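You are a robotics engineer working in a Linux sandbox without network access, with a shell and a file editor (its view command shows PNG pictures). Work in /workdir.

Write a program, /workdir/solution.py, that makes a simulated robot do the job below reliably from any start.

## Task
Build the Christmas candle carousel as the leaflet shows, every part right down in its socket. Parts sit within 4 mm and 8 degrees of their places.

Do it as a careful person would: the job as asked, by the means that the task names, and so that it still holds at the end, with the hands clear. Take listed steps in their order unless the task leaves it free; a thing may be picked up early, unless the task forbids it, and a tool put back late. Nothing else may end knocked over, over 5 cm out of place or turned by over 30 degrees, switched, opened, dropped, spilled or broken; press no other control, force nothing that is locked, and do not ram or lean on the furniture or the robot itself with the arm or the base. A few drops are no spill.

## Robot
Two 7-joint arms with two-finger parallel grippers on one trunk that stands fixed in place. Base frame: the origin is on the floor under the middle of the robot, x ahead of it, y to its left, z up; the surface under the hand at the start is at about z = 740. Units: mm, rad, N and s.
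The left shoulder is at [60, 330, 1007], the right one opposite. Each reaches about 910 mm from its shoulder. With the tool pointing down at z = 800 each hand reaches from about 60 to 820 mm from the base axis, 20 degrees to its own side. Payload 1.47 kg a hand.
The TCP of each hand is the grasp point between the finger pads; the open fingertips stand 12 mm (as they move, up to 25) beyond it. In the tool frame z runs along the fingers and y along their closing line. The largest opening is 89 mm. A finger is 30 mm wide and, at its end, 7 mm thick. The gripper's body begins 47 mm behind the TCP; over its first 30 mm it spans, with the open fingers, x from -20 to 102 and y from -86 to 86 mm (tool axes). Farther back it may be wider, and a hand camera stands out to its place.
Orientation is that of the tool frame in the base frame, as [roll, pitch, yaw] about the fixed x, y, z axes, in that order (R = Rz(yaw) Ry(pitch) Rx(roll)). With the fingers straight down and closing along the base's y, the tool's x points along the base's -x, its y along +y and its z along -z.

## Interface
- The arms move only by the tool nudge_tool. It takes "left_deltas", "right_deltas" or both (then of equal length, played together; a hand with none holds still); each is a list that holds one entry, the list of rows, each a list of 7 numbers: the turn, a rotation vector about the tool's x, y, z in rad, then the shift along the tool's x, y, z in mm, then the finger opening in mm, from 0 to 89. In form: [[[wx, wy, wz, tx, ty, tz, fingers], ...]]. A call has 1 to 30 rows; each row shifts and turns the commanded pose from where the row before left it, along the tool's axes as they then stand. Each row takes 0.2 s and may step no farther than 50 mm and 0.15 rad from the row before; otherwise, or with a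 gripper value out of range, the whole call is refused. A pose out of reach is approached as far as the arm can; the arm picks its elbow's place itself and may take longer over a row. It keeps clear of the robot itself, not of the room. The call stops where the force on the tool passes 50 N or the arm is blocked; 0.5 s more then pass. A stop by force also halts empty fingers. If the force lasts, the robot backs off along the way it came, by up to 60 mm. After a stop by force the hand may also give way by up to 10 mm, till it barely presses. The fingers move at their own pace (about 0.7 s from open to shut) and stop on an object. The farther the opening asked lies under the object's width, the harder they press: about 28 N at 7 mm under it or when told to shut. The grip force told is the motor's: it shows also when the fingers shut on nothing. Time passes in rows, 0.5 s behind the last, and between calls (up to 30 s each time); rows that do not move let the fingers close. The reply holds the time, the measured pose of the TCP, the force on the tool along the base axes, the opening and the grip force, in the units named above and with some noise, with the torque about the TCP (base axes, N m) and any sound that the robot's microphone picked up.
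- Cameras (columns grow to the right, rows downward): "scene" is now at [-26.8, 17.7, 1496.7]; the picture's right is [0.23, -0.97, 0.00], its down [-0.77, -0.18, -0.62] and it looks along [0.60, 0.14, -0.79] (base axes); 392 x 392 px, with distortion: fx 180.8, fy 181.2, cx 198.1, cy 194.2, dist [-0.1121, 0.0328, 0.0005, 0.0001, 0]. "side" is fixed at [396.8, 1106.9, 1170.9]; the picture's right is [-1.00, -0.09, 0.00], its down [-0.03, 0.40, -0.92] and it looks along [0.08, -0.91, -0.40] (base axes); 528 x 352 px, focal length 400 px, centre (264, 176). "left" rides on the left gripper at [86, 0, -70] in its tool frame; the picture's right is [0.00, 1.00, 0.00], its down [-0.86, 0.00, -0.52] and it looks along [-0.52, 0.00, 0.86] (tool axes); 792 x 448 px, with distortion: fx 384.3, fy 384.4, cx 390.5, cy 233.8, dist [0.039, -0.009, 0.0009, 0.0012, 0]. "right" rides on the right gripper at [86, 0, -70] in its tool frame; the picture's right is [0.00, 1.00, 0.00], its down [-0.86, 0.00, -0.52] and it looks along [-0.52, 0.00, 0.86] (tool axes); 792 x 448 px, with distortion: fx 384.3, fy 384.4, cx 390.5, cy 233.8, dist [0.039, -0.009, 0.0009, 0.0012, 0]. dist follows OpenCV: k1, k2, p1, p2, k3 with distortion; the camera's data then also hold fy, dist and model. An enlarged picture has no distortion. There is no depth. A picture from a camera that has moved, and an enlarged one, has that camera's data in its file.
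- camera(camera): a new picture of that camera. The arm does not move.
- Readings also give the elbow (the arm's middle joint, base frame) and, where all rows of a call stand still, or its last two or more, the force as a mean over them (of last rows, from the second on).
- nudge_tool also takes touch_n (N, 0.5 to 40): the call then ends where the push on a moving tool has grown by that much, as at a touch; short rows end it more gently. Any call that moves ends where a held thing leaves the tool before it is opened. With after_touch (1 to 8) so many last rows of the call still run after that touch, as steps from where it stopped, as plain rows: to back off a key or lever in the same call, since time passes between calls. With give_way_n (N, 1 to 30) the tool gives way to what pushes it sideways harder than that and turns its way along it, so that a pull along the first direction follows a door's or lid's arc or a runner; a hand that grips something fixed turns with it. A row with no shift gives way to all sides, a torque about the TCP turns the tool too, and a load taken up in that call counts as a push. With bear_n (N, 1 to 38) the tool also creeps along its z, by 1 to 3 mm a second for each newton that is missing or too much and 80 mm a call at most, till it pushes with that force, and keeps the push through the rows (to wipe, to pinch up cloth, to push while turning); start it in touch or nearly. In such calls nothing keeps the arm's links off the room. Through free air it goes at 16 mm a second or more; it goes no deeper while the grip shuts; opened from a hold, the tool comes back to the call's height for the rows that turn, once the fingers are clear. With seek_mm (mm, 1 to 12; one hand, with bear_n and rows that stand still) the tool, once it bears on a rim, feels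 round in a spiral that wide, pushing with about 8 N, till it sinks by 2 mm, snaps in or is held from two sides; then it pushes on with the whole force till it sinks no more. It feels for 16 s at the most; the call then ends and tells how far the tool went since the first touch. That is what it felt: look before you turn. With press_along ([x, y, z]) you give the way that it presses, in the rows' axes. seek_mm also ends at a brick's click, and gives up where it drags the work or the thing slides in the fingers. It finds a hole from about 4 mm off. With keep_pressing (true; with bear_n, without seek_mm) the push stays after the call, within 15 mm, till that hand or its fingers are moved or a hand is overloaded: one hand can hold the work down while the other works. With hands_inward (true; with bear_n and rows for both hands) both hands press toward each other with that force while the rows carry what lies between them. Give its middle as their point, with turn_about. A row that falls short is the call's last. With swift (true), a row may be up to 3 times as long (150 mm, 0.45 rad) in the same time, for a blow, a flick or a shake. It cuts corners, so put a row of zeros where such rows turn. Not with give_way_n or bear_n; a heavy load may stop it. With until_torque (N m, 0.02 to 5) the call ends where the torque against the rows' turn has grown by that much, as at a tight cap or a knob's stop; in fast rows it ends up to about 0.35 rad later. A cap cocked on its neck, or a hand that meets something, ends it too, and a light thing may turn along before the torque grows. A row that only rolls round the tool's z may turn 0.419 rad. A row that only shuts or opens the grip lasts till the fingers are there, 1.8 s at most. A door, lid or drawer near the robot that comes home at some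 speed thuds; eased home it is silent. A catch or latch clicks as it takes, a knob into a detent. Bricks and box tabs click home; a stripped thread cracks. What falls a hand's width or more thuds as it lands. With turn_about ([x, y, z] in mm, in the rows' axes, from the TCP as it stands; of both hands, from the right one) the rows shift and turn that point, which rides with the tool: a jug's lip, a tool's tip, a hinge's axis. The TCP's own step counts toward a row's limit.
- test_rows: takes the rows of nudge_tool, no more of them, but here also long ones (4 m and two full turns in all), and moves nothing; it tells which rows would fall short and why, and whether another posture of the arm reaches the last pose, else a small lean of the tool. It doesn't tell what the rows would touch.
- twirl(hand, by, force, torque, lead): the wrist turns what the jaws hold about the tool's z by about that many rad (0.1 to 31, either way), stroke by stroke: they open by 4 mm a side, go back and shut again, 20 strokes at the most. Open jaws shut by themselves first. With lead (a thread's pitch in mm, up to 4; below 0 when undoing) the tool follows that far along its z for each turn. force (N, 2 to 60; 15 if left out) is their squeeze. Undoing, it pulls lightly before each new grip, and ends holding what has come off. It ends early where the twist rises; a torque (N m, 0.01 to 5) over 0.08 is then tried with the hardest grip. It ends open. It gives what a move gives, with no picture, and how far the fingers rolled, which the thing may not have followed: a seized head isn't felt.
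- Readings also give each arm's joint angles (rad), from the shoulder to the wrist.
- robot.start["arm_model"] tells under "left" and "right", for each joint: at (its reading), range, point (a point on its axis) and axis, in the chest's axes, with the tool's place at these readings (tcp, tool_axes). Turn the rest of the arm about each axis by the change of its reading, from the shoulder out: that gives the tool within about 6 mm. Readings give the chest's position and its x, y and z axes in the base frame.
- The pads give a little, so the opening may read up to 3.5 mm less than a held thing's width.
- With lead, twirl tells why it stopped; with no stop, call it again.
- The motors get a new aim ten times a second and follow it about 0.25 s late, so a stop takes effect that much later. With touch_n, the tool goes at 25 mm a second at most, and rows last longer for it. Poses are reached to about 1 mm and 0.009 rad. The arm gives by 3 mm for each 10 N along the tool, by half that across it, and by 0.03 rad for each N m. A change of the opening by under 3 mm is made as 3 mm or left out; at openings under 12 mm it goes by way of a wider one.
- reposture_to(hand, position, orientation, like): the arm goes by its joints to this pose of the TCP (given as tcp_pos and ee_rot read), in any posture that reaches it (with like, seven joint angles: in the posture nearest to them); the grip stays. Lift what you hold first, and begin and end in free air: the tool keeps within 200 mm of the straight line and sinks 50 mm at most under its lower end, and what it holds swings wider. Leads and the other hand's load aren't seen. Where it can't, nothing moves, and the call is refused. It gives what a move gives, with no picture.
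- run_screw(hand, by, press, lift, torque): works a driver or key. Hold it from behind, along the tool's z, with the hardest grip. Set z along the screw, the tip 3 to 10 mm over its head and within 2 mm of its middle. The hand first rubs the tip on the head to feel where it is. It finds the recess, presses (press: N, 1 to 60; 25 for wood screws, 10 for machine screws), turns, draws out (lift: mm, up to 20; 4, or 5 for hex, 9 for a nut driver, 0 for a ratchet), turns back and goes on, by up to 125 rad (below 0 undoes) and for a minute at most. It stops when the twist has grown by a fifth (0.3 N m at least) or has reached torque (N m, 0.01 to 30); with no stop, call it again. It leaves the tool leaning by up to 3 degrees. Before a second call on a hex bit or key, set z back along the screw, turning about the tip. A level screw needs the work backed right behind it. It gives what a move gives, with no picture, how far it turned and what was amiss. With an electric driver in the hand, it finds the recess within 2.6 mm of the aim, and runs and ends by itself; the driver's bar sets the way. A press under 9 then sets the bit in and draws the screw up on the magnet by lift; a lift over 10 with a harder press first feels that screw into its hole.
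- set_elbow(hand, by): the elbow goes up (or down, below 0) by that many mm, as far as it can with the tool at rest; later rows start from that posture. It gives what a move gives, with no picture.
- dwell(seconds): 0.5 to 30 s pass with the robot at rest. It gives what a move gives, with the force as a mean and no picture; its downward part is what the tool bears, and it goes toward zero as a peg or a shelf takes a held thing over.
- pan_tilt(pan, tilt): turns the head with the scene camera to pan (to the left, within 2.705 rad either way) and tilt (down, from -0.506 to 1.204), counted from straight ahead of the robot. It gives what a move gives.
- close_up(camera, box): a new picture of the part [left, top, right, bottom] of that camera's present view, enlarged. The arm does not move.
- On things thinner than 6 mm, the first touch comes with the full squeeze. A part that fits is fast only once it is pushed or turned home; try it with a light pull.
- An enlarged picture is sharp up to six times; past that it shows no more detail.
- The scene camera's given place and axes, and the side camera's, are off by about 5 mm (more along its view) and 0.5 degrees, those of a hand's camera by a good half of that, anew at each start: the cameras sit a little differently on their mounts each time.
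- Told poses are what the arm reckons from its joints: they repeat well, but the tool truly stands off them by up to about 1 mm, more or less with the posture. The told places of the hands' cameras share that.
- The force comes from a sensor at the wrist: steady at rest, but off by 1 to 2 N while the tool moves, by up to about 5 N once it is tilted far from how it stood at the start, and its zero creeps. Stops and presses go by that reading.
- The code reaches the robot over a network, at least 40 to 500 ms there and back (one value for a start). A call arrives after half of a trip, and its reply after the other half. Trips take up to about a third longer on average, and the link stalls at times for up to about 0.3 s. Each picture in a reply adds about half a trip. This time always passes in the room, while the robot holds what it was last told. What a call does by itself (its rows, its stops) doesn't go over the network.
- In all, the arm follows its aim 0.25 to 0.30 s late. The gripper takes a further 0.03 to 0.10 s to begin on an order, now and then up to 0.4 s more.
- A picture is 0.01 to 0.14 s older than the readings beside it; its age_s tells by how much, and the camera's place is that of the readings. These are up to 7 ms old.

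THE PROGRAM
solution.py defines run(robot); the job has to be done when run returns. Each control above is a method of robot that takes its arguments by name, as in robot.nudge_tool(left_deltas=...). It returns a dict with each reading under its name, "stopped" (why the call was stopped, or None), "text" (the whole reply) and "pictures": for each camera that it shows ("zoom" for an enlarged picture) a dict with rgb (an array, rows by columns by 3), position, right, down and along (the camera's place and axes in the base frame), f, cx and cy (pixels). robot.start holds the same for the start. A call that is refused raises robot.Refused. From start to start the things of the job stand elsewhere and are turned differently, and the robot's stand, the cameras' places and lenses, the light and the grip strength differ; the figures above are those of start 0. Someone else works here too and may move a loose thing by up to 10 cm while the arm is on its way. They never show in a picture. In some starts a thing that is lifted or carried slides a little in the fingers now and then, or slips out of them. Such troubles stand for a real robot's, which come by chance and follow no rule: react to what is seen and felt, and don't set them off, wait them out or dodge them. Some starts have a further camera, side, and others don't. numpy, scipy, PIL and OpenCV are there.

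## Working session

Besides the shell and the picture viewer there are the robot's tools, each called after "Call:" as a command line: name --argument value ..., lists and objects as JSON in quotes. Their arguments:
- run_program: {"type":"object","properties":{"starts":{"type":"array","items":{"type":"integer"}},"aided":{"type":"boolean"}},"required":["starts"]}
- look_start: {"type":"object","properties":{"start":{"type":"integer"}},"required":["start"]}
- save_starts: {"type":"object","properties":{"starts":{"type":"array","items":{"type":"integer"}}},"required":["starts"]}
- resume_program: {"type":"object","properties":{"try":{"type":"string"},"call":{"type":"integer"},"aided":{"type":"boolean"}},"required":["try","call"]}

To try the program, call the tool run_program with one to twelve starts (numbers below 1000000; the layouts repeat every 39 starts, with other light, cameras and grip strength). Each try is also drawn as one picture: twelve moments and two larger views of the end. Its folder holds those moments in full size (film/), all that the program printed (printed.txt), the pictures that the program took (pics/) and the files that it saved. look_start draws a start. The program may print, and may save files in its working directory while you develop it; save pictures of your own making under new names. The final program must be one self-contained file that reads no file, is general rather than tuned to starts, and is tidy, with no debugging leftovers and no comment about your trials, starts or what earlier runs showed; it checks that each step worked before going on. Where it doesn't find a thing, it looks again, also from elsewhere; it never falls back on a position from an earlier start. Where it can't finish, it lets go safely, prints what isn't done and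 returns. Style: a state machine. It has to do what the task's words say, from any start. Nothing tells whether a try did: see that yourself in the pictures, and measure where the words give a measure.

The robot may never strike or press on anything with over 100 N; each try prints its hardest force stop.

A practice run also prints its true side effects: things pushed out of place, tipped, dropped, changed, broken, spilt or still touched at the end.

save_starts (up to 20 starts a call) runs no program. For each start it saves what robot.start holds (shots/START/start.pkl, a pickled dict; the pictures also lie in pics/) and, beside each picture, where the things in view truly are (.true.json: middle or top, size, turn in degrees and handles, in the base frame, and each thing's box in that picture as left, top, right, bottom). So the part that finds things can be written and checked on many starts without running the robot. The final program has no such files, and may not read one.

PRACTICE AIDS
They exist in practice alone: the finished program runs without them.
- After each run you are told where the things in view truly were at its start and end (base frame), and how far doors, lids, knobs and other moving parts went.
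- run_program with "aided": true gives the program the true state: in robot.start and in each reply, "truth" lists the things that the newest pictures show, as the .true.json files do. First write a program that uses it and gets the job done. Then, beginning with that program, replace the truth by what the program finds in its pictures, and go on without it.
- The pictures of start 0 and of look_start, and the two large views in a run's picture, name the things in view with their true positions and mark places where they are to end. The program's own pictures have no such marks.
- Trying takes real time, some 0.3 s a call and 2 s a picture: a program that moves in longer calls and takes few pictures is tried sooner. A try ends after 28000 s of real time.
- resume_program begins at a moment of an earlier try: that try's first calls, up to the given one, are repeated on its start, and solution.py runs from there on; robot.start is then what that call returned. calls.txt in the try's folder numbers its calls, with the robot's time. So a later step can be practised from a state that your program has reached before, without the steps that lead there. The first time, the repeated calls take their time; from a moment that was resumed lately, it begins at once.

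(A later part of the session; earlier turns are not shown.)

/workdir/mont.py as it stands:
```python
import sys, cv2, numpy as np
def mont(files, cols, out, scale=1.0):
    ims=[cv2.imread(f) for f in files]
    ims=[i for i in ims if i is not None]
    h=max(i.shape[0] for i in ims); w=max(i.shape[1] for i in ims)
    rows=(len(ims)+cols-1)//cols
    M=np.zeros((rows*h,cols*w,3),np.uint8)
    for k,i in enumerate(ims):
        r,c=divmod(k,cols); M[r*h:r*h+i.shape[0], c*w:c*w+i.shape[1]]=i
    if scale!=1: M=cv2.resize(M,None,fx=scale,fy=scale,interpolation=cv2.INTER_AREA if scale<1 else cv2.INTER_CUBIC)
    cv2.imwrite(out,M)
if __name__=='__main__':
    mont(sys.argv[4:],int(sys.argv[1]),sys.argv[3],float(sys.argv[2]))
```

```bash
cd /workdir && sed -n 266,425p runs/023_start31/notes.txt | grep -v -e 'travel' -e 'settle' | cut -c1-200
```

```text
   found base at [468, -47, 760] [0.1  0.11 0.12] [-0.  -0.  -0.1] z 739.61 0.9 0.93 605
   miss [ 0.15 -0.06 -0.07]
   in 0 [-0.43 -0.55 -0.07] [0.5 0.6 0.6] stopped in row 13
[307] RELEASE t=620 real=733
   found base at [468, -47, 761] [ 0.18 -0.44  0.1 ] [-0.   0.1  0. ] z 739.71 0.83 0.93 568
   found cross at [468, -47, 889] [-0.01 -0.46 -0.31] [-0.3  0.2 -0.1] z 883.09 0.77 0.96 750
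   seated cross 0 [ 0.12 -0.44 -0.31] [-0.3  0.1 -0.1]
[310] CHOOSE t=624 real=739
[310] PICK t=624 real=744
   plan candle at [499, 167, 783] left  lean -10 cost 1.2
   found candle at [499, 167, 783] [ 0.33  1.73 -0.45] [ 0.4 -0.1 -5.6] z 744.12 0.95 1.0 127
   down [ 0.22  0.09 -0.54] [0.3 0.4 0. ] None
   grip 14.0 13.9 18.4 [0.2 0.3 0.2]
   drawn 0.02 0.23
   lifted 14.0 [ 0.1  0.6 -0.2] 0.3
   hold [ 0.84  0.57 -0.07] [-0.7  0.4 -0.2] 0.93 0.9 0.97 314
[324] CARRY t=651 real=769
[325] INSERT t=656 real=775
   hold [ 0.25  0.14 -0.36] [-0.1 -0.2 -0.4] 0.82 0.92 0.99 313
   found base at [468, -47, 761] [-0.37  0.11 -0.17] [ 0.  -0.1  0. ] z 739.53 0.91 0.96 547
   found base at [468, -47, 761] [-0.43  0.   -0.05] [-0.   0.1  0.1] z 739.49 0.92 0.96 537
   miss [-0.34 -0.26 -0.41]
   in 0 [-0.25 -0.87 14.1 ] [-0.1  0.5  0. ] stopped in row 6 
   press [-0.27 -0.63 13.6 ] [0.  0.5 0. ] stopped in row 7 
   seek [ 3.32 -0.91 -1.42] [2.8 2.3 8.9] None
[333] RELEASE t=682 real=857
   found base at [467, -47, 760] [1.41 1.56 0.16] [ 0.1 -0.   1.8] z 739.65 0.88 0.89 515
   found candle at [551, -68, 798] [ 0.08 -0.19  1.13] [0.3 0.8 0.2] z 760.62 0.88 0.99 139
   seated candle 3 [ 0.12 -0.16  1.13] [ 0.   0.9 -0. ]
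[337] CHOOSE t=686 real=868
[337] PICK t=686 real=873
   plan candle at [503, 212, 783] left  lean -20 cost 1.3
   found candle at [503, 212, 783] [0.09 0.52 0.22] [ 0.   0.3 -1.8] z 744.78 0.79 0.93 141
   down [ 0.34 -0.37 -1.32] [-0.2  0.5  0. ] None
   grip 14.0 13.9 20.3 [-0.2  0.3  0.1]
   drawn 0.02 0.49
   lifted 14.0 [-0.2  0.3 -0.4] 0.4
   hold [-1.72  0.32  0.91] [-0.5 -1.7 -0.1] 0.94 0.9 0.99 286
[348] CARRY t=711 real=897
[350] INSERT t=718 real=906
   hold [-0.02 -0.12  0.29] [ 0.1  0.6 -0.2] 0.86 0.87 0.99 293
   found base at [469, -46, 761] [ 0.04 -0.65 -0.06] [-0.1 -0.  -0. ] z 739.59 0.91 0.92 555
   found base at [469, -46, 761] [ 0.2   0.29 -0.19] [ 0.  -0.1  0. ] z 739.4 0.92 0.95 545
   miss [-0.4   0.31  0.2 ]
   in 0 [-0.83  0.1   0.1 ] [0.8 0.1 0.5] stopped in row 16
[355] RELEASE t=726 real=922
   found base at [469, -46, 760] [-0.11 -0.13  0.12] [0.  0.1 0. ] z 739.52 0.9 0.94 534
   found candle at [491, 36, 798] [-0.18  0.07  0.52] [-0.4 -0.1  0. ] z 759.92 0.78 0.99 147
   seated candle 0 [0.02 0.2  0.52] [-0.1  0.3  0. ]
[358] CHOOSE t=729 real=929
[358] PICK t=729 real=932
   plan candle at [506, 258, 783] left  lean -10 cost 1.3
   found candle at [506, 258, 783] [ 0.14  2.   -0.23] [ 0.6  0.1 -1.6] z 744.14 0.91 0.99 124
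   down [-0.42  0.14 -0.23] [-0.1  0.3  0.3] None
   grip 14.0 13.9 20.1 [-0.2  0.3  0.3]
   drawn 0.02 0.43
   lifted 14.0 [0.  0.5 0. ] 0.2
   hold [ 0.93 -0.35 -0.14] [ 0.4  1.  -0.1] 0.95 0.93 0.99 310
[370] CARRY t=755 real=957
[372] INSERT t=764 real=968
   hold [ 0.16  0.14 -0.06] [-0.2  0.1 -0.1] 0.97 0.93 0.98 310
   found base at [469, -46, 761] [ 0.78 -0.06  0.24] [ 0.  -0.1 -0. ] z 739.75 0.91 0.93 540
   found base at [470, -46, 761] [-0.47  0.24 -0.38] [ 0.1  0.  -0. ] z 739.37 0.94 0.95 527
   miss [-0.22 -0.49  0.58]
   in 0 [-0.1  -0.56 13.68] [0.4 0.  0.5] stopped in row 7 
   press [ 0.17 -0.79 -0.22] [ 0.7 -0.1  0.6] stopped in row 17
[379] RELEASE t=775 real=992
   found base at [469, -46, 760] [0.23 0.09 0.06] [ 0. -0.  0.] z 739.43 0.89 0.93 505
   found candle at [387, -24, 798] [-0.12 -0.07 -0.51] [-0.   0.6  0. ] z 758.84 0.95 1.0 135
   seated candle 1 [ 0.1   0.1  -0.51] [ 0.2 -0.5  0. ]
[382] CHOOSE t=778 real=1000
[382] PICK t=778 real=1001
   plan candle at [509, 304, 783] left  lean -10 cost 1.1
   found candle at [509, 304, 783] [ 0.09 -0.18 -0.45] [-1.   0.7 -0.4] z 744.33 0.9 0.99 125
   down [-0.16  0.78 -0.25] [-0.1  0.3  0.5] None
   grip 14.0 13.9 20.1 [0.  0.2 0.5]
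   drawn 0.02 0.47
   lifted 14.0 [-0.2  0.5  0. ] 0.5
   hold [0.22 0.62 0.25] [-0.6  0.5  0.3] 0.97 0.91 0.98 311
[395] CARRY t=807 real=1029
[397] INSERT t=815 real=1040
   hold [ 0.3  -0.07 -0.34] [ 0.1 -0.1  0.1] 0.89 0.96 0.99 294
   found base at [469, -46, 760] [-0.61  0.15  0.22] [ 0.1 -0.1  0.1] z 739.65 0.88 0.92 529
   found base at [469, -46, 761] [0.31 0.06 0.01] [-0.  -0.  -0.1] z 739.66 0.91 0.97 510
   miss [ 0.08 -0.06  0.34]
   in 0 [-0.57 -0.04 -0.18] [0.  0.5 0.6] stopped in row 16
[406] RELEASE t=827 real=1061
   found base at [469, -46, 761] [ 0.18  0.07 -0.17] [ 0. -0. -0.] z 739.49 0.91 0.96 498
   found candle at [447, -128, 798] [ 0.02 -0.02 -0.45] [ 0.1 -0.   0.1] z 758.83 0.91 1.0 132
   seated candle 2 [ 0.02  0.02 -0.45] [-0.   0.1  0. ]
[409] CHOOSE t=830 real=1067
[409] PICK t=830 real=1068
   plan hub at [296, -520, 750] right  lean 0 cost 1.2
   found hub at [296, -520, 750] [-0.7   0.05 -0.72] [ 0.3 -0.1 -0.2] z 739.02 0.99 0.99 332
   down [-0.17  0.88 -0.13] [ 0.5 -0.1  0.4] None
   grip 55.6 56.1 21.8 [ 0.5 -0.1  0.6]
   lifted 55.6 [ 0.3  0.  -0.2] 0.6
   hold [-0.1  -0.05 -0.1 ] [0.4 0.2 0.5] 0.99 0.99 0.99 876
[421] CARRY t=854 real=1092
[423] INSERT t=861 real=1102
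   hold [ 0.08 -0.02 -0.05] [0. 0. 0.] 0.99 0.98 0.99 879
   found cross at [469, -46, 889] [0.07 0.22 0.63] [0.2 0.4 0.1] z 883.51 0.75 0.99 669
   found cross at [469, -46, 890] [ 0.17 -0.06 -0.05] [ 0.2 -0.4  0. ] z 883.46 0.75 0.98 625
   miss [ 0.56  0.13 -0.4 ]
   in 0 [ 0.69  0.43 -0.7 ] [ 0.4 -0.3  0.4] stopped in row 14
[431] RELEASE t=872 real=1125
   found cross at [469, -46, 889] [-0.1  -0.08  0.13] [-0.1  0.2 -0. ] z 883.59 0.83 0.94 549
   found hub at [469, -46, 941] [ 1.15 -0.   -0.25] [ 0.3  0.1 -0. ] z 930.63 0.99 0.98 348
   seated hub 0 [-0.31 -1.11 -0.25] [-0.  -0.3 -0. ]
[434] CHOOSE t=875 real=1132
[434] PICK t=875 real=1133
   plan vane at [554, -307, 762] right  lean 10 cost 3.6
   found vane at [554, -307, 762] [-0.11 -0.65  0.98] [-0.9  1.1 -0.1] z 762.11 0.94 0.94 145
   down [ 0.69 -0.2  -0.41] [0.3 0.1 0.3] None
   grip 8.0 7.9 27.9 [0.5 0.  0.4]
   drawn 0.02 0.11
   lifted 8.0 [ 0.5 -0.2  0.1] 0.3
   slid? 0.79 0.68 0.92 0.86 [ 0.1 -0.9 -0.4]
   hold [-0.66 -0.15  1.43] [ 0.1 -2.3  0.3] 0.92 0.86 0.94 80
[447] CARRY t=898 real=1158
[449] INSERT t=906 real=1167
   hold [ 0.25  0.04 -0.14] [ 0.1  0.5 -0.3] 0.83 0.79 0.78 83
   found hub at [470, -46, 941] [0.03 0.24 0.3 ] [-0.1  0.5 -0.2] z 930.94 0.94 0.98 288
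   found hub at [470, -46, 941] [-0.22 -0.14 -0.45] [ 0.  -0.5  0.2] z 930.48 0.99 0.99 755
   miss [-0.52  0.03  0.68]
   found hub at [470, -46, 940] [-0.02 -0.08  0.05] [-0.   0.  -0.1] z 930.53 0.99 0.99 761
   miss [-0.23 -0.02  0.22]
   in 0 [-0.79  0.39 -2.23] [ 0.6 -0.3  2.2] None
[458] RELEASE t=917 real=1192
   found hub at [470, -46, 941] [-0.82 -0.29  0.09] [ 3.4 -3.4  0.2] z 930.62 0.99 0.98 292
   found vane at [419, -97, 947] [-0.13  0.11  0.31] [ 1.3 -1.5  0.2] z 949.21 0.98 0.95 145
   seated vane 2 [-0.01 -0.17  0.31] [0.1 2.  0.2]
[461] CHOOSE t=920 real=1199
```

```bash
cd /workdir && grep -v -e 'travel' -e 'settle' -e 'miss' -e 'found base' -e 'found turn' -e 'found hub' -e CARRY -e RELEASE -e CHOOSE -e INSERT runs/023_start9/notes.txt | cut -c1-170
```

```text
[0] START t=0 real=0
[5] SURVEY t=19 real=14
   scene leaflet at [747, 219, 871]; base at [479, 196, 761]; turntable at [742, 519, 833]; cross at [427, 523, 745]; post rack at [570, 433, 749]; vane rack at [535, -94
[29] PICK t=73 real=99
   plan turntable at [742, 519, 833] left  lean 10 cost 0.7
   down [-0.4  -0.26  0.01] [ 0.1 -0.2  0.4] None
   grip 4.8 4.7 19.6 [ 0.3 -0.1  0.3]
   lifted 4.8 [-0.4  0.1 -0.6] 0.9
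   hold [-0.35  0.11  1.  ] [-0.   0.1  0.2] 0.85 0.85 0.94 846
   hold [ 0.04  0.12 -0.13] [-0. -0.  0.] 0.83 0.83 0.93 846
   in 0 [ 0.56 -0.46  0.2 ] [ 0.3 -0.1  0.3] stopped in row 20
   seated turntable 0 [ 0.07 -0.34  1.13] [ 0.   0.2 -0. ]
[55] PICK t=148 real=176
   plan tree at [306, 127, 769] left  lean -20 cost 2.8
   found tree at [306, 127, 769] [-1.22  1.47 -1.31] [ 0.1  0.1 -1.6] z 738.26 0.89 0.96 190
   down [0.22 0.31 0.75] [0.1 0.1 0.1] None
   grip 22.7 23.0 20.5 [-0.1  0.2  0.4]
   lifted 22.7 [ 0.   0.2 -0.3] 0.5
   hold [-0.07  0.16 -0.26] [-0.1  0.1 -0.1] 0.95 0.96 0.88 426
   hold [ 0.05  0.   -0.08] [-0.1 -0.  -0.2] 0.94 0.94 0.89 426
   in 0 [ 0.6  -0.25 -1.08] [ 0.  -0.1  0.7] stopped in row 10
   found tree at [511, 188, 817] [-0.65 -0.05 -0.45] [-0.   0.1 -0.2] z 787.1 0.81 0.94 180
   seated tree 0 [-0.59 -0.21 -0.48] [-0.   0.1  0. ]
[72] PICK t=185 real=225
   plan tree at [527, -225, 769] right  lean -20 cost 2.9
   found tree at [527, -225, 769] [-0.59 -0.77 -0.71] [-0.   0.1  2.1] z 739.02 0.85 0.97 190
   down [-1.23 -0.41  0.47] [-0.5 -0.3  0.1] None
   grip 22.4 23.0 20.2 [-0.5 -0.3  0.1]
   lifted 22.4 [ 0.1 -0.5 -0.1] 0.2
   hold [-1.09 -0.13  0.58] [ 0.5  0.2 -0. ] 0.92 0.96 0.91 423
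   hold [ 0.04 -0.05 -0.04] [0.2 0.1 0.2] 0.93 0.93 0.92 425
   in 0 [-0.27  0.32 -2.09] [-0.2 -0.3  2.9] None
   found tree at [456, 172, 818] [0.41 0.67 0.19] [ 0.7 -0.9  0.2] z 788.56 0.85 0.97 176
   seated tree 2 [-0.7  -0.38  0.15] [-0.1  1.1  0. ]
[96] PICK t=236 real=290
   plan tree at [306, 49, 769] left  lean -20 cost 2.7
!! PICK: the right hand did not arrive: stopped in row 10 (right hand): the arm was blocked; the commanded pose is now the measured one
[98] RECOVER t=254 real=299
[98] SURVEY t=254 real=299
   scene leaflet at [747, 219, 871]; base at [479, 196, 760]; turntable at [479, 192, 851]*; cross at [428, 523, 745]; post rack at [570, 433, 749]; vane rack at [534, -9
[125] PICK t=312 real=368
   plan tree at [307, 50, 769] left  lean -20 cost 2.7
   found tree at [307, 50, 769] [-1.7   2.24 -1.56] [0.1 0.1 3.4] z 737.91 0.91 0.96 190
   down [-0.5   0.29 -0.97] [ 0.1 -0.2  0.5] None
   grip 22.7 23.0 20.3 [-0.1 -0.1  0.6]
   lifted 22.7 [0.2 0.1 0. ] 0.5
   hold [-0.04 -0.02 -0.54] [ 0.2  0.5 -0.2] 0.94 0.94 0.87 421
   hold [-0.03  0.06 -0.01] [-0.1 -0.2 -0.2] 0.96 0.96 0.96 419
   in 0 [ 0.44  0.81 -2.33] [-0.3  0.6  2.9] None
   found tree at [472, 228, 817] [-0.15 -0.81  0.41] [-1.3 -0.6 -0.1] z 788.2 0.88 0.93 181
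   seated tree 1 [-0.77  0.33  0.39] [-0.3  1.4  0. ]
[150] PICK t=380 real=423
   plan post at [595, 455, 813] left  lean 0 cost 0.9
   found post at [595, 455, 813] [-0.49  0.28 -0.23] [-0.1  0.3  0.8] z 745.45 0.9 1.0 211
   down [-1.17  0.08 -0.94] [ 0.4 -0.2  0.1] None
   grip 15.2 16.1 14.6 [ 0.1 -0.3  0.2]
   drawn 0.02 0.1
   lifted 15.2 [ 0.4 -0.1  0. ] 0.1
   hold [0.84 0.43 0.02] [-0.2  0.5  0.3] 0.89 0.83 0.96 460
   hold [-0.24  0.27  0.31] [-0.1  0.  -0.1] 0.84 0.83 0.92 455
   in 0 [ 0.56 -0.13  0.05] [ 0.4 -0.6  0.6] stopped in row 13
   found post at [539, 162, 827] [0.34 0.41 0.71] [-0.  -0.2 -0.1] z 761.19 0.93 0.97 244
   seated post 3 [0.21 0.48 0.71] [ 0.  -0.2  0. ]
[176] PICK t=426 real=464
   plan post at [593, 364, 813] left  lean -10 cost 1.0
   found post at [593, 364, 813] [0.45 0.42 0.49] [-0.1 -0.1  0.2] z 746.36 0.9 1.0 242
   around vane at [417, 13, 745] 0.63 0.1
   down [-0.19 -0.18 -0.01] [ 0.  -0.5  0.1] None
   grip 15.2 16.1 20.4 [ 0.1 -0.3  0.4]
   drawn 0.02 0.5
   drawn 0.04 0.36
   lifted 15.2 [ 0.1 -0.2 -0.1] 0.3
   hold [-0.51  0.81  0.93] [-0.4  0.   0.1] 0.91 0.83 0.95 439
   hold [-0.06 -0.11  0.1 ] [0. 0. 0.] 0.9 0.85 0.96 442
   in 0 [-0.53  0.45 -0.05] [ 0.5 -0.4  0.2] stopped in row 13
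   found post at [513, 257, 827] [0.02 0.1  0.74] [ 0.1  0.3 -0.2] z 761.11 0.89 0.99 247
   seated post 0 [0.02 0.1  0.74] [ 0.1  0.3 -0. ]
[198] PICK t=465 real=514
   plan post at [594, 409, 813] left  lean 10 cost 0.9
   found post at [594, 409, 813] [-1.19  0.02 -0.19] [-0.   0.2 -2.3] z 745.63 0.84 0.97 201
   around candle at [545, 364, 783] 0.67 0.04
   down [-0.17 -0.35  0.5 ] [ 0.1 -0.2  0.5] None
   grip 15.7 16.1 13.0 [ 0.1 -0.1  0.4]
   drawn 0.02 0.46
   lifted 15.7 [ 0.1 -0.3  0.2] 0.2
   hold [ 0.58 -0.86  0.56] [ 0.6  0.3 -0.2] 0.91 0.9 0.99 528
   hold [0.18 0.08 0.04] [-0.   0.1 -0. ] 0.92 0.92 0.97 530
   in 0 [ 0.52 -0.28 -0.41] [ 0.2 -0.4  0.7] stopped in row 12
   found post at [445, 137, 828] [ 0.07 -0.21  0.25] [0.  0.1 0. ] z 760.93 0.85 0.95 214
   seated post 2 [ 0.07 -0.21  0.25] [ 0.   0.1 -0. ]
[221] PICK t=502 real=560
   plan post at [596, 501, 813] left  lean 10 cost 0.8
   found post at [596, 501, 813] [-0.82  1.61 -0.3 ] [ 0.2  0.4 -0.2] z 746.02 0.87 0.98 214
   down [-0.82  0.14 -0.83] [ 0.  -0.1  0.5] None
   grip 15.2 16.1 15.1 [ 0.2 -0.2  0.2]
   drawn 0.02 0.29
   lifted 15.2 [ 0.1 -0.3  0. ] 0.3
   hold [-0.27  0.55  0.86] [-0.2  0.1 -0.2] 0.89 0.87 0.95 506
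   hold [ 0.37 -0.07 -0.19] [ 0.1  0.1 -0.1] 0.92 0.89 0.94 513
   around vane at [417, 13, 745] 0.63 0.28
   in 0 [ 0.03 -0.25  0.11] [ 0.5 -0.4  0.5] stopped in row 13
   found post at [419, 231, 827] [-0.06  0.05 -0.84] [ 0.1 -0.4  0.5] z 759.59 0.91 0.94 212
   seated post 1 [-0.05  0.07 -0.84] [-0.  -0.4 -0. ]
[244] PICK t=540 real=609
   plan cross at [428, 523, 745] left  lean 0 cost 1.5
   found cross at [428, 523, 745] [-0.06 -0.2  -0.05] [-0.1 -0.   0.1] z 738.79 0.76 0.98 704
   down [-0.43  0.85 -0.86] [ 0.  -0.3  0.4] None
   grip 16.0 16.0 14.1 [ 0.2 -0.2  0.4]
   lifted 16.0 [ 0.2 -0.5 -0.2] 0.5
   slid? 0.65 0.58 0.65 0.58 [-0. -0. -0.]
   hold [0.17 0.12 0.05] [-0.2 -0.3  0. ] 0.65 0.58 0.89 447
   slid? 0.73 0.68 0.73 0.68 [ 0. -0.  0.]
   hold [ 0.16  0.03 -0.13] [-0.   0.2 -0. ] 0.73 0.68 0.94 450
   in 0 [-0.07 -0.43  0.01] [ 0.3 -0.3  0.1] None
   centre [ 0.2 -0.4  0. ] None
   in 0 [ 0.92 -1.01  0.24] [ 0.1 -0.2  0.6] stopped in row 13
   found cross at [479, 197, 889] [-0.03  0.26 -0.03] [-0.2 -0.4  0.2] z 882.82 0.78 0.97 753
   seated cross 0 [-0.26  0.04 -0.03] [ 0.4 -0.3  0.2]
[268] PICK t=598 real=702
   plan candle at [548, 502, 783] left  lean -10 cost 1.2
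   found candle at [548, 502, 783] [-0.48 -0.77 -0.64] [-0.9 -0.1 -1.5] z 743.59 0.94 1.0 123
   down [ 0.26 -0.25 -0.28] [ 0.1 -0.4  0.2] None
   grip 14.1 13.9 13.4 [ 0.1 -0.1  0.5]
   drawn 0.02 0.16
   lifted 14.1 [ 0.1 -0.5  0.2] 0.1
   hold [ 1.34 -0.17 -0.34] [0.3 0.7 0. ] 0.94 0.92 0.96 315
   hold [ 0.13  0.13 -0.09] [-0.2  0.1 -0.1] 0.96 0.96 0.99 312
   in 0 [-0.06 -0.2   0.26] [ 0.3 -0.4  0.3] stopped in row 16
   found candle at [561, 219, 797] [ 0.05  0.05 -0.16] [ 0.2 -0.4  0. ] z 758.71 0.92 0.99 131
   seated candle 0 [ 0.06  0.03 -0.16] [ 0.1 -0.5  0. ]
[290] PICK t=637 real=754
   plan candle at [545, 364, 783] left  lean -20 cost 1.2
   found candle at [545, 364, 783] [ 0.46 -0.71  0.01] [-0.9  0.2  1.1] z 744.37 0.95 1.0 136
   down [-1.12  0.41 -0.72] [ 0.1 -0.7  0.3] None
   grip 14.1 13.9 14.5 [ 0.2 -0.6  0.1]
   drawn 0.02 0.47
   lifted 14.1 [ 0.1 -0.5  0. ] 0.2
   hold [ 0.69 -0.25  0.45] [0.5 0.7 0. ] 0.86 0.93 0.99 273
   hold [ 0.13  0.27 -0.05] [-0.3  0.1  0.1] 0.93 0.95 0.99 285
   in 0 [ 0.26 -0.37 -0.  ] [0.1 0.  0.9] stopped in row 16
   found candle at [501, 115, 797] [-0.25 -0.06 -0.66] [-0.5  0.2  0.3] z 758.18 0.91 1.0 141
   seated candle 3 [-0.01 -0.26 -0.66] [-0.3 -0.4 -0. ]
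[313] PICK t=684 real=817
   plan candle at [547, 456, 783] left  lean -10 cost 1.3
   found candle at [547, 456, 783] [-0.32 -0.11 -0.32] [-0.9 -0.2 -8.4] z 744.06 0.93 0.99 122
   down [-0.13 -0.57  0.03] [ 0.3 -0.5  0.2] None
   grip 14.1 13.9 15.0 [ 0.2 -0.5  0.1]
   drawn 0.02 0.44
   lifted 14.1 [ 0.1 -0.3 -0.1] 0.2
   hold [ 0.21 -0.01  0.34] [ 0.1  0.4 -0.1] 0.96 0.94 0.97 313
   hold [ 0.05 -0.09  0.09] [0.1 0.2 0.1] 0.96 0.96 0.99 313
   in 0 [-0.09  0.11  0.08] [ 0.  -0.4  0.3] stopped in row 16
   found candle at [458, 279, 797] [0.03 0.21 1.07] [-0.6 -0.1  0. ] z 759.92 0.95 0.99 132
   seated candle 1 [ 0.21 -0.03  1.07] [-0.1  0.6  0. ]
[336] PICK t=727 real=873
   plan candle at [546, 411, 783] left  lean -10 cost 1.2
   found candle at [546, 411, 783] [-0.52 -0.09 -0.39] [-0.5 -0.1  9.6] z 744.16 0.94 0.95 123
   down [-0.31 -0.36  0.01] [-0.1  0.1  0.2] None
   grip 14.1 13.9 15.2 [ 0.1 -0.1  0.1]
   drawn 0.02 0.31
   lifted 14.1 [ 0.1 -0.1  0. ] 0.2
   hold [-0.16 -0.33  0.74] [0.5 0.1 0.1] 0.93 0.94 0.99 313
   hold [ 0.18  0.17 -0.19] [-0.2 -0.   0.2] 0.98 0.93 0.99 316
   in 0 [-0.77 -0.22 -0.15] [ 0.1 -0.1  0.5] stopped in row 15
   found candle at [397, 175, 798] [-0.2   0.18 -0.49] [ 0.  -0.2 -0.2] z 758.66 0.96 1.0 126
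   seated candle 2 [ 0.09 -0.26 -0.49] [ 0.1  0.2 -0. ]
[359] PICK t=774 real=938
   plan hub at [371, -95, 749] left  lean 0 cost 1.1
   down [-0.51  0.13 -1.07] [ 0.  -0.2  0.3] None
   grip 55.7 56.1 20.2 [ 0.2 -0.1  0.3]
   lifted 55.7 [ 0.2 -0.1  0.1] 0.3
   hold [0.04 0.13 0.56] [-0.2  0.3  0.4] 0.99 0.99 0.96 875
   hold [ 0.06 -0.   -0.05] [ 0.   0.1 -0. ] 1.0 0.99 0.97 881
   found cross at [479, 198, 889] [-0.04 -0.96 -0.63] [-0.   0.3 -0.1] z 882.27 0.75 0.98 669
   found cross at [479, 197, 888] [ 0.04 -0.25  0.46] [-0.2  0.1  0. ] z 882.73 0.74 0.97 621
   in 0 [ 0.08  0.72 -0.48] [ 0.1 -0.1  0.5] stopped in row 14
   found cross at [479, 196, 889] [-0.1   0.2  -0.23] [ 0.4  0.  -0.1] z 882.5 0.83 0.98 546
   seated hub 0 [-0.1  -0.04  0.12] [-0.2  0.   0. ]
[380] PICK t=811 real=996
   plan vane at [527, -28, 761] left  lean 10 cost 3.1
   found vane at [527, -28, 761] [0.24 0.24 0.19] [ 0.5  0.8 -0.1] z 761.68 0.92 0.93 145
   down [ 0.03 -0.17 -0.06] [ 0.  -0.1 -0.1] None
   grip 8.0 7.9 21.2 [-0.1  0.   0.3]
   drawn 0.02 0.09
   lifted 8.0 [ 0.3 -0.2 -0.1] 0.2
   slid? 0.8 0.68 0.95 0.88 [ 0.1 -0.7 -0.3]
   hold [-0.9   0.15  1.32] [-0.2 -1.7 -0.3] 0.95 0.88 0.9 75
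   hold [ 0.63  0.   -0.56] [-0.   0.6  0.1] 0.89 0.8 0.93 80
   in 0 [-0.59  0.49 -1.34] [-0.2  0.1  3.3] None
   found vane at [408, 196, 946] [ 0.01 -0.18  0.68] [ 0.2 -2.3 -0.2] z 948.88 0.96 0.94 149
   seated vane 2 [-0.07  0.18  0.68] [-0.2  2.3 -0.2]
[416] PICK t=864 real=1074
   plan vane at [456, -256, 746] right  lean 10 cost 2.7
   found vane at [456, -256, 746] [-1.14  1.1  -0.32] [-0.6 -1.1  0.2] z 752.17 0.97 0.93 106
   down [ 0.16  0.72 -0.51] [-0.3 -0.7  0.1] None
   grip 8.0 7.9 20.9 [-0.3 -0.7  0.3]
   lifted 8.0 [-0.6 -0.5  0.2] 0.1
   slid? 0.83 0.74 0.83 0.74 [-0.  -0.  -0.1]
   hold [-0.15 -0.18 -0.04] [ 0.5  0.9 -0.1] 0.83 0.74 1.0 76
   hold [-0.3  -0.    0.47] [-0.  -0.2  0.2] 0.9 0.81 1.0 77
   in 0 [-0.66  0.48 -1.57] [-0.2 -0.5  2.3] None
   found vane at [511, 135, 949] [0.03 0.18 0.3 ] [1.9 0.7 0.1] z 949.33 0.91 0.93 182
   seated vane 4 [-0.15  0.14  0.29] [ 0.3  2.  -0.1]
[442] PICK t=906 real=1135
   plan vane at [331, -233, 746] left  lean 30 cost 3.8
   found vane at [331, -233, 746] [0. 0. 0.] [0. 0. 0.] z 752.5 0.0 0.0 0
!! PICK: the vane at [331, -233, 746] is not where it was
[446] RECOVER t=921 real=1149
[448] SURVEY t=925 real=1152
   review candle at [501, 115, 797] [-0.  -0.   0.5] 0.69 0.98
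   review tree at [509, 187, 819] [ 0.4 -0.2  0.8] 0.74 0.61
   scene leaflet at [746, 219, 872]; base at [479, 197, 760]; turntable at [479, 196, 852]*; cross at [479, 196, 889]*; post rack at [569, 433, 748]; vane rack at [534, -
[473] PICK t=983 real=1239
   plan vane at [331, -232, 746] left  lean 30 cost 3.5
   found vane at [331, -232, 746] [-0.32 -0.44  0.08] [ 0.  -0.2 -0.9] z 753.8 0.97 1.0 30
   down [-0.34 -0.07  0.33] [-0.6 -0.3  0.2] None
   grip 0.0 7.9 16.1 [-0.9 -1.3  2.8]
!! PICK: the fingers did not shut on the vane at [332, -232, 746]
[481] RECOVER t=1031 real=1276
[483] SURVEY t=1034 real=1280
   review vane at [332, -232, 746] [ 3.   4.4 -0.2] 0.39 0.42
   review tree at [510, 188, 820] [0.  0.2 0.8] 0.67 0.7
   scene leaflet at [746, 219, 872]; base at [479, 197, 760]; turntable at [479, 197, 852]*; cross at [480, 197, 889]*; post rack at [570, 433, 749]; vane rack at [535, -
[510] PICK t=1096 real=1368
   plan vane at [631, -251, 745] right  lean 0 cost 3.7
   found vane at [631, -251, 745] [0.81 0.35 0.38] [-0.2 -0.2 -0.1] z 752.14 0.96 0.93 122
   down [ 0.17 -0.02 -1.1 ] [ 0.1 -0.9 -0.6] None
   grip 8.0 7.9 21.1 [ 0.  -0.8 -0.3]
   lifted 8.0 [-0.2 -0.6 -0.5] 0.0
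   hold [ 0.63 -0.09  0.24] [0.5 0.2 1. ] 0.88 0.81 0.96 138
   hold [ 0.09  0.13 -0.16] [0.7 0.2 0.3] 0.82 0.85 0.81 152
   in 0 [-0.81  0.59  0.07] [-0.3 -0.7  1.2] stopped in row 14
   found vane at [443, 135, 946] [-0.13  0.13  0.51] [ 1.8 -1.2 -0.1] z 949.11 0.98 0.95 151
   seated vane 3 [-0.08 -0.17  0.5 ] [ 0.1  2.1 -0.1]
[538] PICK t=1168 real=1458
   plan vane at [416, 13, 744] right  lean -20 cost 5.6
   found vane at [416, 13, 744] [ 1.67 -0.59  1.37] [-1.   1.   0.3] z 751.57 0.87 0.95 188
   down [-0.78  0.2  -0.35] [ 0.1  0.  -0.9] None
   grip 8.3 7.9 21.0 [ 0.1 -1.   2. ]
   lifted 8.3 [-0.1 -0.8 -1.1] 0.6
   slid? 0.78 0.7 0.76 0.7 [-0.1  0.1 -0. ]
   hold [ 0.31 -0.22 -0.57] [ 0.8 -0.8 -1.8] 0.78 0.7 0.66 178
[547] SET_DOWN t=1189 real=1481
   down [ 0.37  0.28 -1.37] [-0.6 -1.1  0.3] stopped in row 8 
   found vane at [455, 6, 745] [-0.71  0.32 -0.17] [-0.4 -0.3 -1.4] z 751.95 0.91 0.95 184
[554] PICK t=1206 real=1507
   plan vane at [453, 7, 745] left  lean 10 cost 2.8
   found vane at [453, 7, 745] [ 1.18  1.35 -0.44] [-0.6 -0.1  0.3] z 751.51 0.97 0.92 113
   down [ 0.11  0.7  -0.21] [-0.3  0.5  0.6] None
   grip 8.0 7.9 21.2 [-0.4  0.6  1. ]
   lifted 8.0 [-0.1  0.4  0.1] 0.6
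   hold [-0.54 -0.41  0.02] [ 1.   0.5 -0.3] 0.92 0.84 1.0 76
   hold [ 0.33  0.1  -0.27] [-0.1 -0.5  0. ] 0.99 0.93 0.95 77
   in 0 [ 0.71 -0.73 -1.11] [0.  0.3 4.3] None
   found vane at [514, 255, 958] [-0.15  0.1   0.22] [-2.   0.9  0.3] z 952.17 0.97 0.94 149
   seated vane 0 [0.03 0.18 0.22] [-0.2  2.1  0.3]
[578] PICK t=1252 real=1573
   plan vane at [686, -51, 746] right  lean 0 cost 5.3
   found vane at [686, -51, 746] [-0.52 -0.12  0.47] [ 0.2 -0.7  0. ] z 752.8 0.91 0.94 140
   down [ 1.01  0.52 -0.36] [ 0.  -0.5  0. ] None
   grip 8.0 7.9 20.4 [0.5 0.  2.4]
   lifted 8.0 [ 0.2 -1.1 -0.5] 0.4
   slid? 0.62 0.51 0.87 0.75 [ 0.8  0.2 -1.1]
   hold [-0.86 -0.15  2.2 ] [ 1.1 -2.9  0.2] 0.87 0.75 0.91 97
[589] SET_DOWN t=1274 real=1596
   down [ 0.05  0.65 -1.45] [-0.3 -1.1  0.3] stopped in row 8 
   found vane at [454, 7, 747] [-1.77 -0.2  -0.62] [-0.9 -0.2  0.7] z 751.37 0.69 0.71 134
[595] PICK t=1288 real=1616
   plan vane at [453, 6, 747] left  lean 0 cost 3.7
!! PICK: there is no free way for the left hand
[596] RECOVER t=1296 real=1622
[596] SURVEY t=1296 real=1622
   review tree at [509, 187, 819] [0.  0.1 0.9] 0.69 0.75
   scene leaflet at [746, 220, 872]; base at [479, 197, 760]; turntable at [479, 196, 851]*; cross at [479, 196, 888]*; post rack at [570, 434, 749]; vane rack at [535, -
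[619] PICK t=1347 real=1700
   plan vane at [454, 8, 748] left  lean 0 cost 4.1
!! PICK: there is no free way for the left hand
[621] RECOVER t=1380 real=1724
[621] SURVEY t=1380 real=1724
   review tree at [456, 175, 816] [-0.2 -0.1 -0.2] 0.68 0.65
   review tree at [472, 226, 818] [ 0.2 -0.  -0.2] 0.68 0.72
   scene leaflet at [747, 220, 871]; base at [479, 197, 759]; turntable at [480, 196, 851]*; cross at [480, 196, 888]*; post rack at [570, 434, 749]; vane rack at [536, -
[648] PICK t=1434 real=1811
   plan vane at [454, 7, 747] left  lean 0 cost 4.1
!! PICK: there is no free way for the left hand
[649] RECOVER t=1468 real=1836
[649] SURVEY t=1468 real=1836
   review vane at [705, 848, 747] [ 0.5 -0.7  0. ] 0.44 0.04
   scene leaflet at [748, 219, 872]; base at [479, 196, 761]; turntable at [479, 196, 853]*; cross at [480, 197, 889]*; post rack at [569, 433, 749]; vane rack at [535, -
[676] PICK t=1523 real=1923
   plan vane at [454, 7, 746] left  lean 0 cost 3.7
!! PICK: there is no free way for the left hand
[678] RECOVER t=1558 real=1949
[678] SURVEY t=1558 real=1949
   review tree at [510, 189, 820] [ 0.  -0.1  0.8] 0.69 0.88
   scene leaflet at [747, 220, 871]; base at [480, 197, 760]; turntable at [480, 197, 852]*; cross at [480, 197, 888]*; post rack at [570, 434, 749]; vane rack at [535, -
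[706] PICK t=1614 real=2029
   plan vane at [455, 8, 746] left  lean 0 cost 3.9
!! PICK: there is no free way for the left hand
[707] RECOVER t=1644 real=2051
[707] SURVEY t=1644 real=2051
   review tree at [510, 193, 820] [ 0.2 -0.2 -2.2] 0.42 0.6
   review tree at [459, 171, 820] [0.  0.1 0.1] 0.55 0.57
   review tree at [465, 224, 819] [ 0.2 -0.1 -1.1] 0.49 0.65
   scene leaflet at [747, 219, 873]; base at [479, 197, 761]; turntable at [479, 196, 852]*; cross at [479, 197, 889]*; post rack at [570, 433, 749]; vane rack at [534, -
[729] PICK t=1691 real=2125
   plan vane at [454, 8, 746] left  lean 0 cost 4.2
!! PICK: there is no free way for the left hand
[730] RECOVER t=1721 real=2147
[730] SURVEY t=1721 real=2147
   review tree at [509, 188, 820] [ 0.1 -0.2 -0.1] 0.68 0.8
   scene leaflet at [745, 220, 873]; base at [478, 197, 760]; turntable at [479, 197, 851]*; cross at [479, 197, 888]*; post rack at [569, 433, 748]; vane rack at [535, -
[758] PICK t=1778 real=2232
   plan vane at [455, 7, 745] left  lean 0 cost 4.2
!! PICK: there is no free way for the left hand
[760] RECOVER t=1811 real=2257
[760] SURVEY t=1811 real=2257
   review tree at [456, 176, 820] [ 0.  -0.1  1. ] 0.74 0.68
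   scene leaflet at [747, 220, 872]; base at [480, 196, 760]; turntable at [480, 197, 854]*; cross at [480, 196, 889]*; post rack at [570, 433, 750]; vane rack at [534, -
[785] PICK t=1865 real=2331
   plan vane at [454, 8, 746] left  lean 0 cost 4.4
!! PICK: there is no free way for the left hand
[787] GIVE_UP t=1892 real=2351
[787] REPORT t=1892 real=2351
!! Not done, still to be built in: 2 x vane
```

```bash
cd /workdir && cat rp.py dev.py lg.py && python lg.py 023_start9 94 99 && python lg.py 023_start9 473 486 && python lg.py 023_start31 717 728
```

```text
"""offline access to logged runs"""
from dev import *
import io,zlib
KN={k.name:k for k in Scene.KINDS}
class Run:
    def __init__(s,*names):
        s.log={}; s.points=[]
        for n in names:
            first,log,pts,start=pickle.load(open(f'/workdir/runs/{n}/log.pkl','rb'))
            if first==0: s.start=start
            s.log={k:v for k,v in s.log.items() if k<=first}; s.log.update(enumerate(log,first+1)); s.points=[p for p in s.points if p[0]<first]+pts
    def job(s,call,name='',robot=None):
        p=[p for p in s.points if p[0]<=call and p[1].startswith(name)][-1]
        class U(pickle.Unpickler):
            def persistent_load(_,p): return {'kind':lambda:KN[p[1]],'robot':lambda:robot,'state':lambda:State[p[1]],'class':lambda:globals()[p[1]],'blank':lambda:np.zeros(p[1],np.uint8)}[p[0]]()
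        j=U(io.BytesIO(zlib.decompress(p[2]))).load(); j.at=p[:2]; return j
    def reply(s,c):
        r=dict(s.log[c][2]); r['pictures']={k:{**p,'rgb':cv2.imdecode(p['rgb'],1)} for k,p in r['pictures'].items()}; return r
    def shots(s,a=0,b=1e9): return [c for c in s.log if s.log[c][0]=='close_up' and a<=c<=b]
    def view(s,c,job=None):
        job=job or s.job(max(c,s.points[min(2,len(s.points)-1)][0])); side=s.log[c][1]['camera']; p=s.reply(c)['pictures']['zoom']
        k=c
        while isinstance(s.log[k][2],str) or side+'_tcp_pos' not in s.log[k][2]: k-=1
        r=s.log[k][2]; v=View(p,job.arms[side=='right'].camera,toolT(r,side),r[side+'_finger_gap']); v.side=side; v.call=c; return v
    def replay(s,call,name='',steps=1):
        run=s
        class Rb:
            Refused=KeyError; start=run.start if hasattr(run,'start') else None
            def __getattr__(r,n):
                def f(**kw):
                    r.c+=1
                    if r.c not in run.log or run.log[r.c][0]!=n: raise SystemExit(f'diverged at {r.c}: {n}')
                    return run.reply(r.c)
                return f
        rb=Rb(); j=s.job(call,name,rb); rb.c=j.at[0]; st=State[j.at[1]]
        try:
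            for _ in range(steps): print(rb.c,st.name); st=j.step(st)
        except SystemExit as e: print(e)
        return j,st
def up(im): return cv2.rotate(im,cv2.ROTATE_180)
if __name__=='__main__':
    R=Run(*sys.argv[1].split(',')); ims=[]
    for c in map(int,sys.argv[4:]):
        im=up(R.view(c).rgb[...,::-1]); cv2.putText(im,str(c),(5,18),0,0.55,(0,255,255),2); ims.append(im)
    show(ims,int(sys.argv[2]),float(sys.argv[3]))
import glob,pickle,json,sys,os
for _f in sorted(glob.glob('/workdir/src/*.py')):
    if os.path.basename(_f)[0] in os.environ.get('SRC','abcdefghijklmnopqrstuvwxyz'):
        exec(compile(open(_f).read(),_f,'exec'))
DBG=int(os.environ.get('DBG',0))
def note(*a):
    if DBG: print(*a)
from mont import mont
np.set_printoptions(precision=2,suppress=True,linewidth=200)
def camT(c):
    R=np.array([c['right'],c['down'],c['along']],float).T; u,_,v=np.linalg.svd(R)
    return frame(c['position'],u@v)
def toolT(st,h): return frame(st[h+'_tcp_pos'],Rotation.from_euler('xyz',st[h+'_ee_rot']).as_matrix())
def overlay(view,bodies,scale=1,found=True):
    im=cv2.resize(view.rgb[...,::-1],None,fx=scale,fy=scale,interpolation=cv2.INTER_CUBIC)
    for k,(m,T) in enumerate(bodies):
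        _,_,p,d=contour(view,m,T,[b for j,b in enumerate(bodies) if j!=k],count=700)
        if not len(p): continue
        uv=view.project(apply(T,p))
        for u in uv: 
            x,y=np.round((u+.5)*scale-.5).astype(int); im[y,x]=(255,255,0)
    return im
def show(ims,cols,scale=1,out='/workdir/tmp/m.png'):
    fs=[]
    for k,im in enumerate(ims): cv2.imwrite(f'/workdir/tmp/r{k}.png',im); fs.append(f'/workdir/tmp/r{k}.png')
    mont(fs,cols,out,scale)
import pickle,sys,numpy as np
np.set_printoptions(precision=2,suppress=True,linewidth=200)
first,log,pts,start=pickle.load(open(f'runs/{sys.argv[1]}/log.pkl','rb'))
a,b=int(sys.argv[2]),int(sys.argv[3]); full=len(sys.argv)>4
for i,(n,kw,r) in enumerate(log,first+1):
    if a<=i<=b:
        h='right' if 'right_deltas' in kw or 'right' in (kw.get('hand'),kw.get('camera')) else 'left'
        o={k:(v if 'deltas' not in k else (len(v[0]),np.sum(v[0],0)[:6].round(2).tolist(),v[0][-1][6])) for k,v in kw.items()}
        if isinstance(r,str): print(i,n,o,'REFUSED',r); continue
        print(i,n,str(o)[:170],'|',r.get(h+'_tcp_pos'),r.get(h+'_ee_rot'),'F',r.get(h+'_force'),r.get(h+'_ft_torque'),r.get(h+'_finger_gap'),r.get(h+'_grasp_force'),r['stopped'])
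        if full: print('    ',[l for l in r['text'].split('\n') if not l.startswith(('left_','right_','chest','head','time'))])
94 nudge_tool {'right_deltas': (2, [0.0, 0.0, 0.0, 0.0, 0.0, 0.0], 32.99282463073298)} | [451.3, 170.3, 833.8] [3.098, 0.307, -2.669] F [-0.1, -0.4, -0.1] [0.05, -0.01, 0.02] 32.3 0.1 None
95 nudge_tool {'right_deltas': (4, [0.0, 0.0, 0.0, -10.79, 1.37, -33.27], 32.99282463073298)} | [451.0, 169.6, 867.9] [3.098, 0.307, -2.669] F [-0.2, -0.4, 0.2] [0.06, -0.02, 0.01] 32.3 0.1 None
96 close_up {'camera': 'right', 'box': [0, 0, 792, 448]} | None None F None None None None None
97 nudge_tool {'right_deltas': (30, [0.21, 0.03, 1.73, -70.07, -282.19, -224.48], 14.0)} | [442.4, -209.0, 1071.2] [2.99, 0.064, 1.874] F [0.1, -0.2, -0.1] [0.02, 0.02, 0.01] 13.6 0.0 None
98 nudge_tool {'right_deltas': (22, [0.16, -0.09, 1.87, -236.29, 20.1, -59.85], 14.0)} | [418.4, -307.6, 1096.0] [3.035, 0.0, 1.152] F [-0.1, 0.2, -0.1] [-0.03, 0.0, 0.0] 13.6 0.1 stopped in row 10 (right hand): the arm was blocked; the commanded pose is now the measured one
99 reposture_to {'hand': 'right', 'position': [330.0, -420.0, 1130.0], 'orientation': [3.141592653589793, 0.0, 0.0], 'like': [-0.32123532694842716, -0.6215839849932581, 2.571272227138429 | [329.9, -419.9, 1129.7] [-3.14, 0.003, 0.0] F [0.0, -0.3, 0.0] [0.03, -0.02, 0.01] 13.6 0.0 None
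473 close_up {'camera': 'right', 'box': [0, 0, 792, 448]} | None None F None None None None None
474 nudge_tool {'right_deltas': (13, [-0.0, -0.19, -0.01, -151.0, 363.73, -24.53], 14.0)} | [330.3, -420.1, 1130.0] [3.142, 0.0, 0.002] F [0.1, -1.1, -0.4] [0.14, 0.03, 0.0] 13.1 0.1 None
475 nudge_tool {'left_deltas': (25, [0.0, 1.21, 0.6, 268.97, 816.36, -91.4], 15.900000000000006)} | [331.0, -259.8, 821.9] [-2.541, -0.637, -1.295] F [-0.8, 0.0, 0.3] [0.0, -0.04, 0.01] 16.0 0.0 None
476 nudge_tool {'left_deltas': (1, [0.0, 0.0, 0.0, -0.62, -1.42, 2.89], 15.900000000000006)} | [334.2, -259.7, 819.8] [-2.543, -0.637, -1.295] F [-0.5, 0.0, 0.1] [0.0, -0.03, 0.01] 16.0 0.1 None
477 close_up {'camera': 'left', 'box': [0, 0, 792, 448]} | None None F None None None None None
478 nudge_tool {'left_deltas': (2, [-0.01, 0.01, 0.02, -3.53, 2.82, 3.24], 15.900000000000006)} | [333.5, -259.2, 814.8] [-2.543, -0.637, -1.316] F [-0.3, 0.0, 0.5] [0.02, 0.04, 0.0] 16.0 0.1 None
479 nudge_tool {'left_deltas': (8, [0.0, 0.0, 0.0, -23.39, 18.09, 26.23], 15.900000000000006), 'touch_n': 6} | [333.3, -259.6, 775.6] [-2.543, -0.637, -1.316] F [-0.6, -0.3, 0.2] [0.04, -0.02, 0.05] 16.0 0.1 None
480 nudge_tool {'left_deltas': (4, [0.0, 0.0, 0.0, 0.0, 0.0, 0.0], 15.900000000000006)} | [333.3, -259.6, 775.8] [-2.543, -0.637, -1.316] F [-0.4, -0.2, 0.3] [0.04, 0.01, 0.03] 16.0 0.0 None
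481 nudge_tool {'left_deltas': (3, [0.0, 0.0, 0.0, 0.0, 0.0, 0.0], 0.0)} | [332.9, -260.6, 776.3] [-2.541, -0.641, -1.317] F [-0.9, -1.3, 2.8] [0.03, -0.03, 0.03] 0.0 16.1 None
482 nudge_tool {'left_deltas': (2, [0.0, 0.0, 0.0, 0.0, 0.0, 0.0], 15.900000000000006)} | [333.4, -259.8, 775.5] [-2.541, -0.632, -1.318] F [-0.4, -0.2, 0.3] [0.02, 0.01, 0.02] 16.0 0.0 None
483 nudge_tool {'left_deltas': (6, [0.0, 0.0, 0.0, 26.91, -20.38, -29.76], 15.900000000000006), 'touch_n': 10} | [332.8, -260.4, 820.4] [-2.541, -0.63, -1.317] F [-0.4, 0.1, 0.0] [-0.01, -0.02, -0.01] 16.0 0.2 None
484 nudge_tool {'left_deltas': (30, [0.41, -0.62, -1.03, -102.16, -768.75, -25.67], 14.0)} | [486.8, 380.0, 1071.1] [-2.924, -0.522, 0.12] F [-0.8, 0.3, 0.5] [-0.06, -0.03, -0.05] 12.8 0.0 None
485 nudge_tool {'left_deltas': (5, [-0.0, -0.02, -0.36, -84.22, -158.76, -35.32], 14.0)} | [348.8, 496.5, 1079.4] [-3.135, -0.541, 0.537] F [0.1, 0.0, 0.6] [-0.04, 0.07, 0.0] 12.8 0.1 None
486 nudge_tool {'left_deltas': (1, [0.0, 0.0, 0.0, -2.66, -1.67, 1.93], 14.0)} | [347.0, 497.0, 1077.2] [-3.135, -0.542, 0.536] F [-0.3, 0.4, 0.8] [-0.09, 0.02, -0.04] 12.8 0.1 None
717 close_up {'camera': 'right', 'box': [0, 0, 792, 448]} | None None F None None None None None
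718 nudge_tool {'right_deltas': (11, [0.0, -0.01, -0.01, -1.01, -8.74, -7.44], 15.900000000000006)} | [590.8, -201.7, 820.5] [-2.616, -0.175, 1.306] F [0.4, 0.1, 0.4] [-0.03, -0.03, 0.02] 16.0 0.1 None
719 nudge_tool {'right_deltas': (1, [0.0, 0.0, 0.0, 0.69, 0.37, 1.34], 15.900000000000006)} | [590.1, -200.2, 818.6] [-2.614, -0.175, 1.306] F [0.6, 0.2, 0.3] [-0.03, 0.01, 0.03] 16.0 0.2 None
720 close_up {'camera': 'right', 'box': [0, 0, 792, 448]} | None None F None None None None None
721 nudge_tool {'right_deltas': (2, [0.0, 0.0, -0.0, -1.39, 2.87, 4.47], 15.900000000000006)} | [590.7, -200.1, 813.0] [-2.614, -0.175, 1.306] F [0.6, 0.0, 0.6] [-0.02, 0.0, 0.02] 16.0 0.0 None
722 nudge_tool {'right_deltas': (2, [0.0, -0.0, 0.0, -0.25, -0.16, -0.03], 15.900000000000006)} | [590.1, -200.5, 813.2] [-2.614, -0.175, 1.306] F [0.5, 0.1, 0.3] [-0.02, 0.0, 0.02] 16.0 0.0 None
723 nudge_tool {'right_deltas': (8, [0.0, 0.0, 0.0, -6.71, 19.31, 33.28], 15.900000000000006), 'touch_n': 6} | [589.7, -200.1, 773.4] [-2.614, -0.174, 1.307] F [0.5, 0.0, 0.4] [-0.01, -0.01, 0.02] 16.0 0.0 None
724 nudge_tool {'right_deltas': (4, [0.0, 0.0, 0.0, 0.0, 0.0, 0.0], 15.900000000000006)} | [590.0, -200.2, 773.8] [-2.614, -0.174, 1.306] F [0.5, 0.0, 0.2] [0.0, 0.01, 0.02] 16.0 0.0 None
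725 nudge_tool {'right_deltas': (3, [0.0, 0.0, 0.0, 0.0, 0.0, 0.0], 0.0)} | [591.6, -200.0, 776.1] [-2.618, -0.174, 1.306] F [2.0, 0.2, 3.7] [-0.02, 0.02, 0.02] 0.0 21.9 None
726 nudge_tool {'right_deltas': (2, [0.0, 0.0, 0.0, 0.0, 0.0, 0.0], 15.900000000000006)} | [590.0, -200.1, 773.5] [-2.62, -0.166, 1.307] F [0.6, 0.3, 0.2] [-0.03, 0.03, 0.04] 16.0 0.0 None
727 nudge_tool {'right_deltas': (6, [0.0, 0.0, 0.0, 7.79, -22.16, -38.38], 15.900000000000006), 'touch_n': 10} | [590.8, -200.2, 818.7] [-2.62, -0.166, 1.307] F [0.5, 0.0, 0.3] [-0.01, 0.01, 0.01] 16.0 0.1 None
728 nudge_tool {'right_deltas': (15, [-0.32, 0.05, 1.42, -401.62, -73.64, -241.0], 14.0)} | [330.5, -418.5, 1132.0] [3.136, 0.005, 0.0] F [0.6, 0.3, -0.1] [-0.05, 0.04, 0.0] 12.8 0.1 None
```

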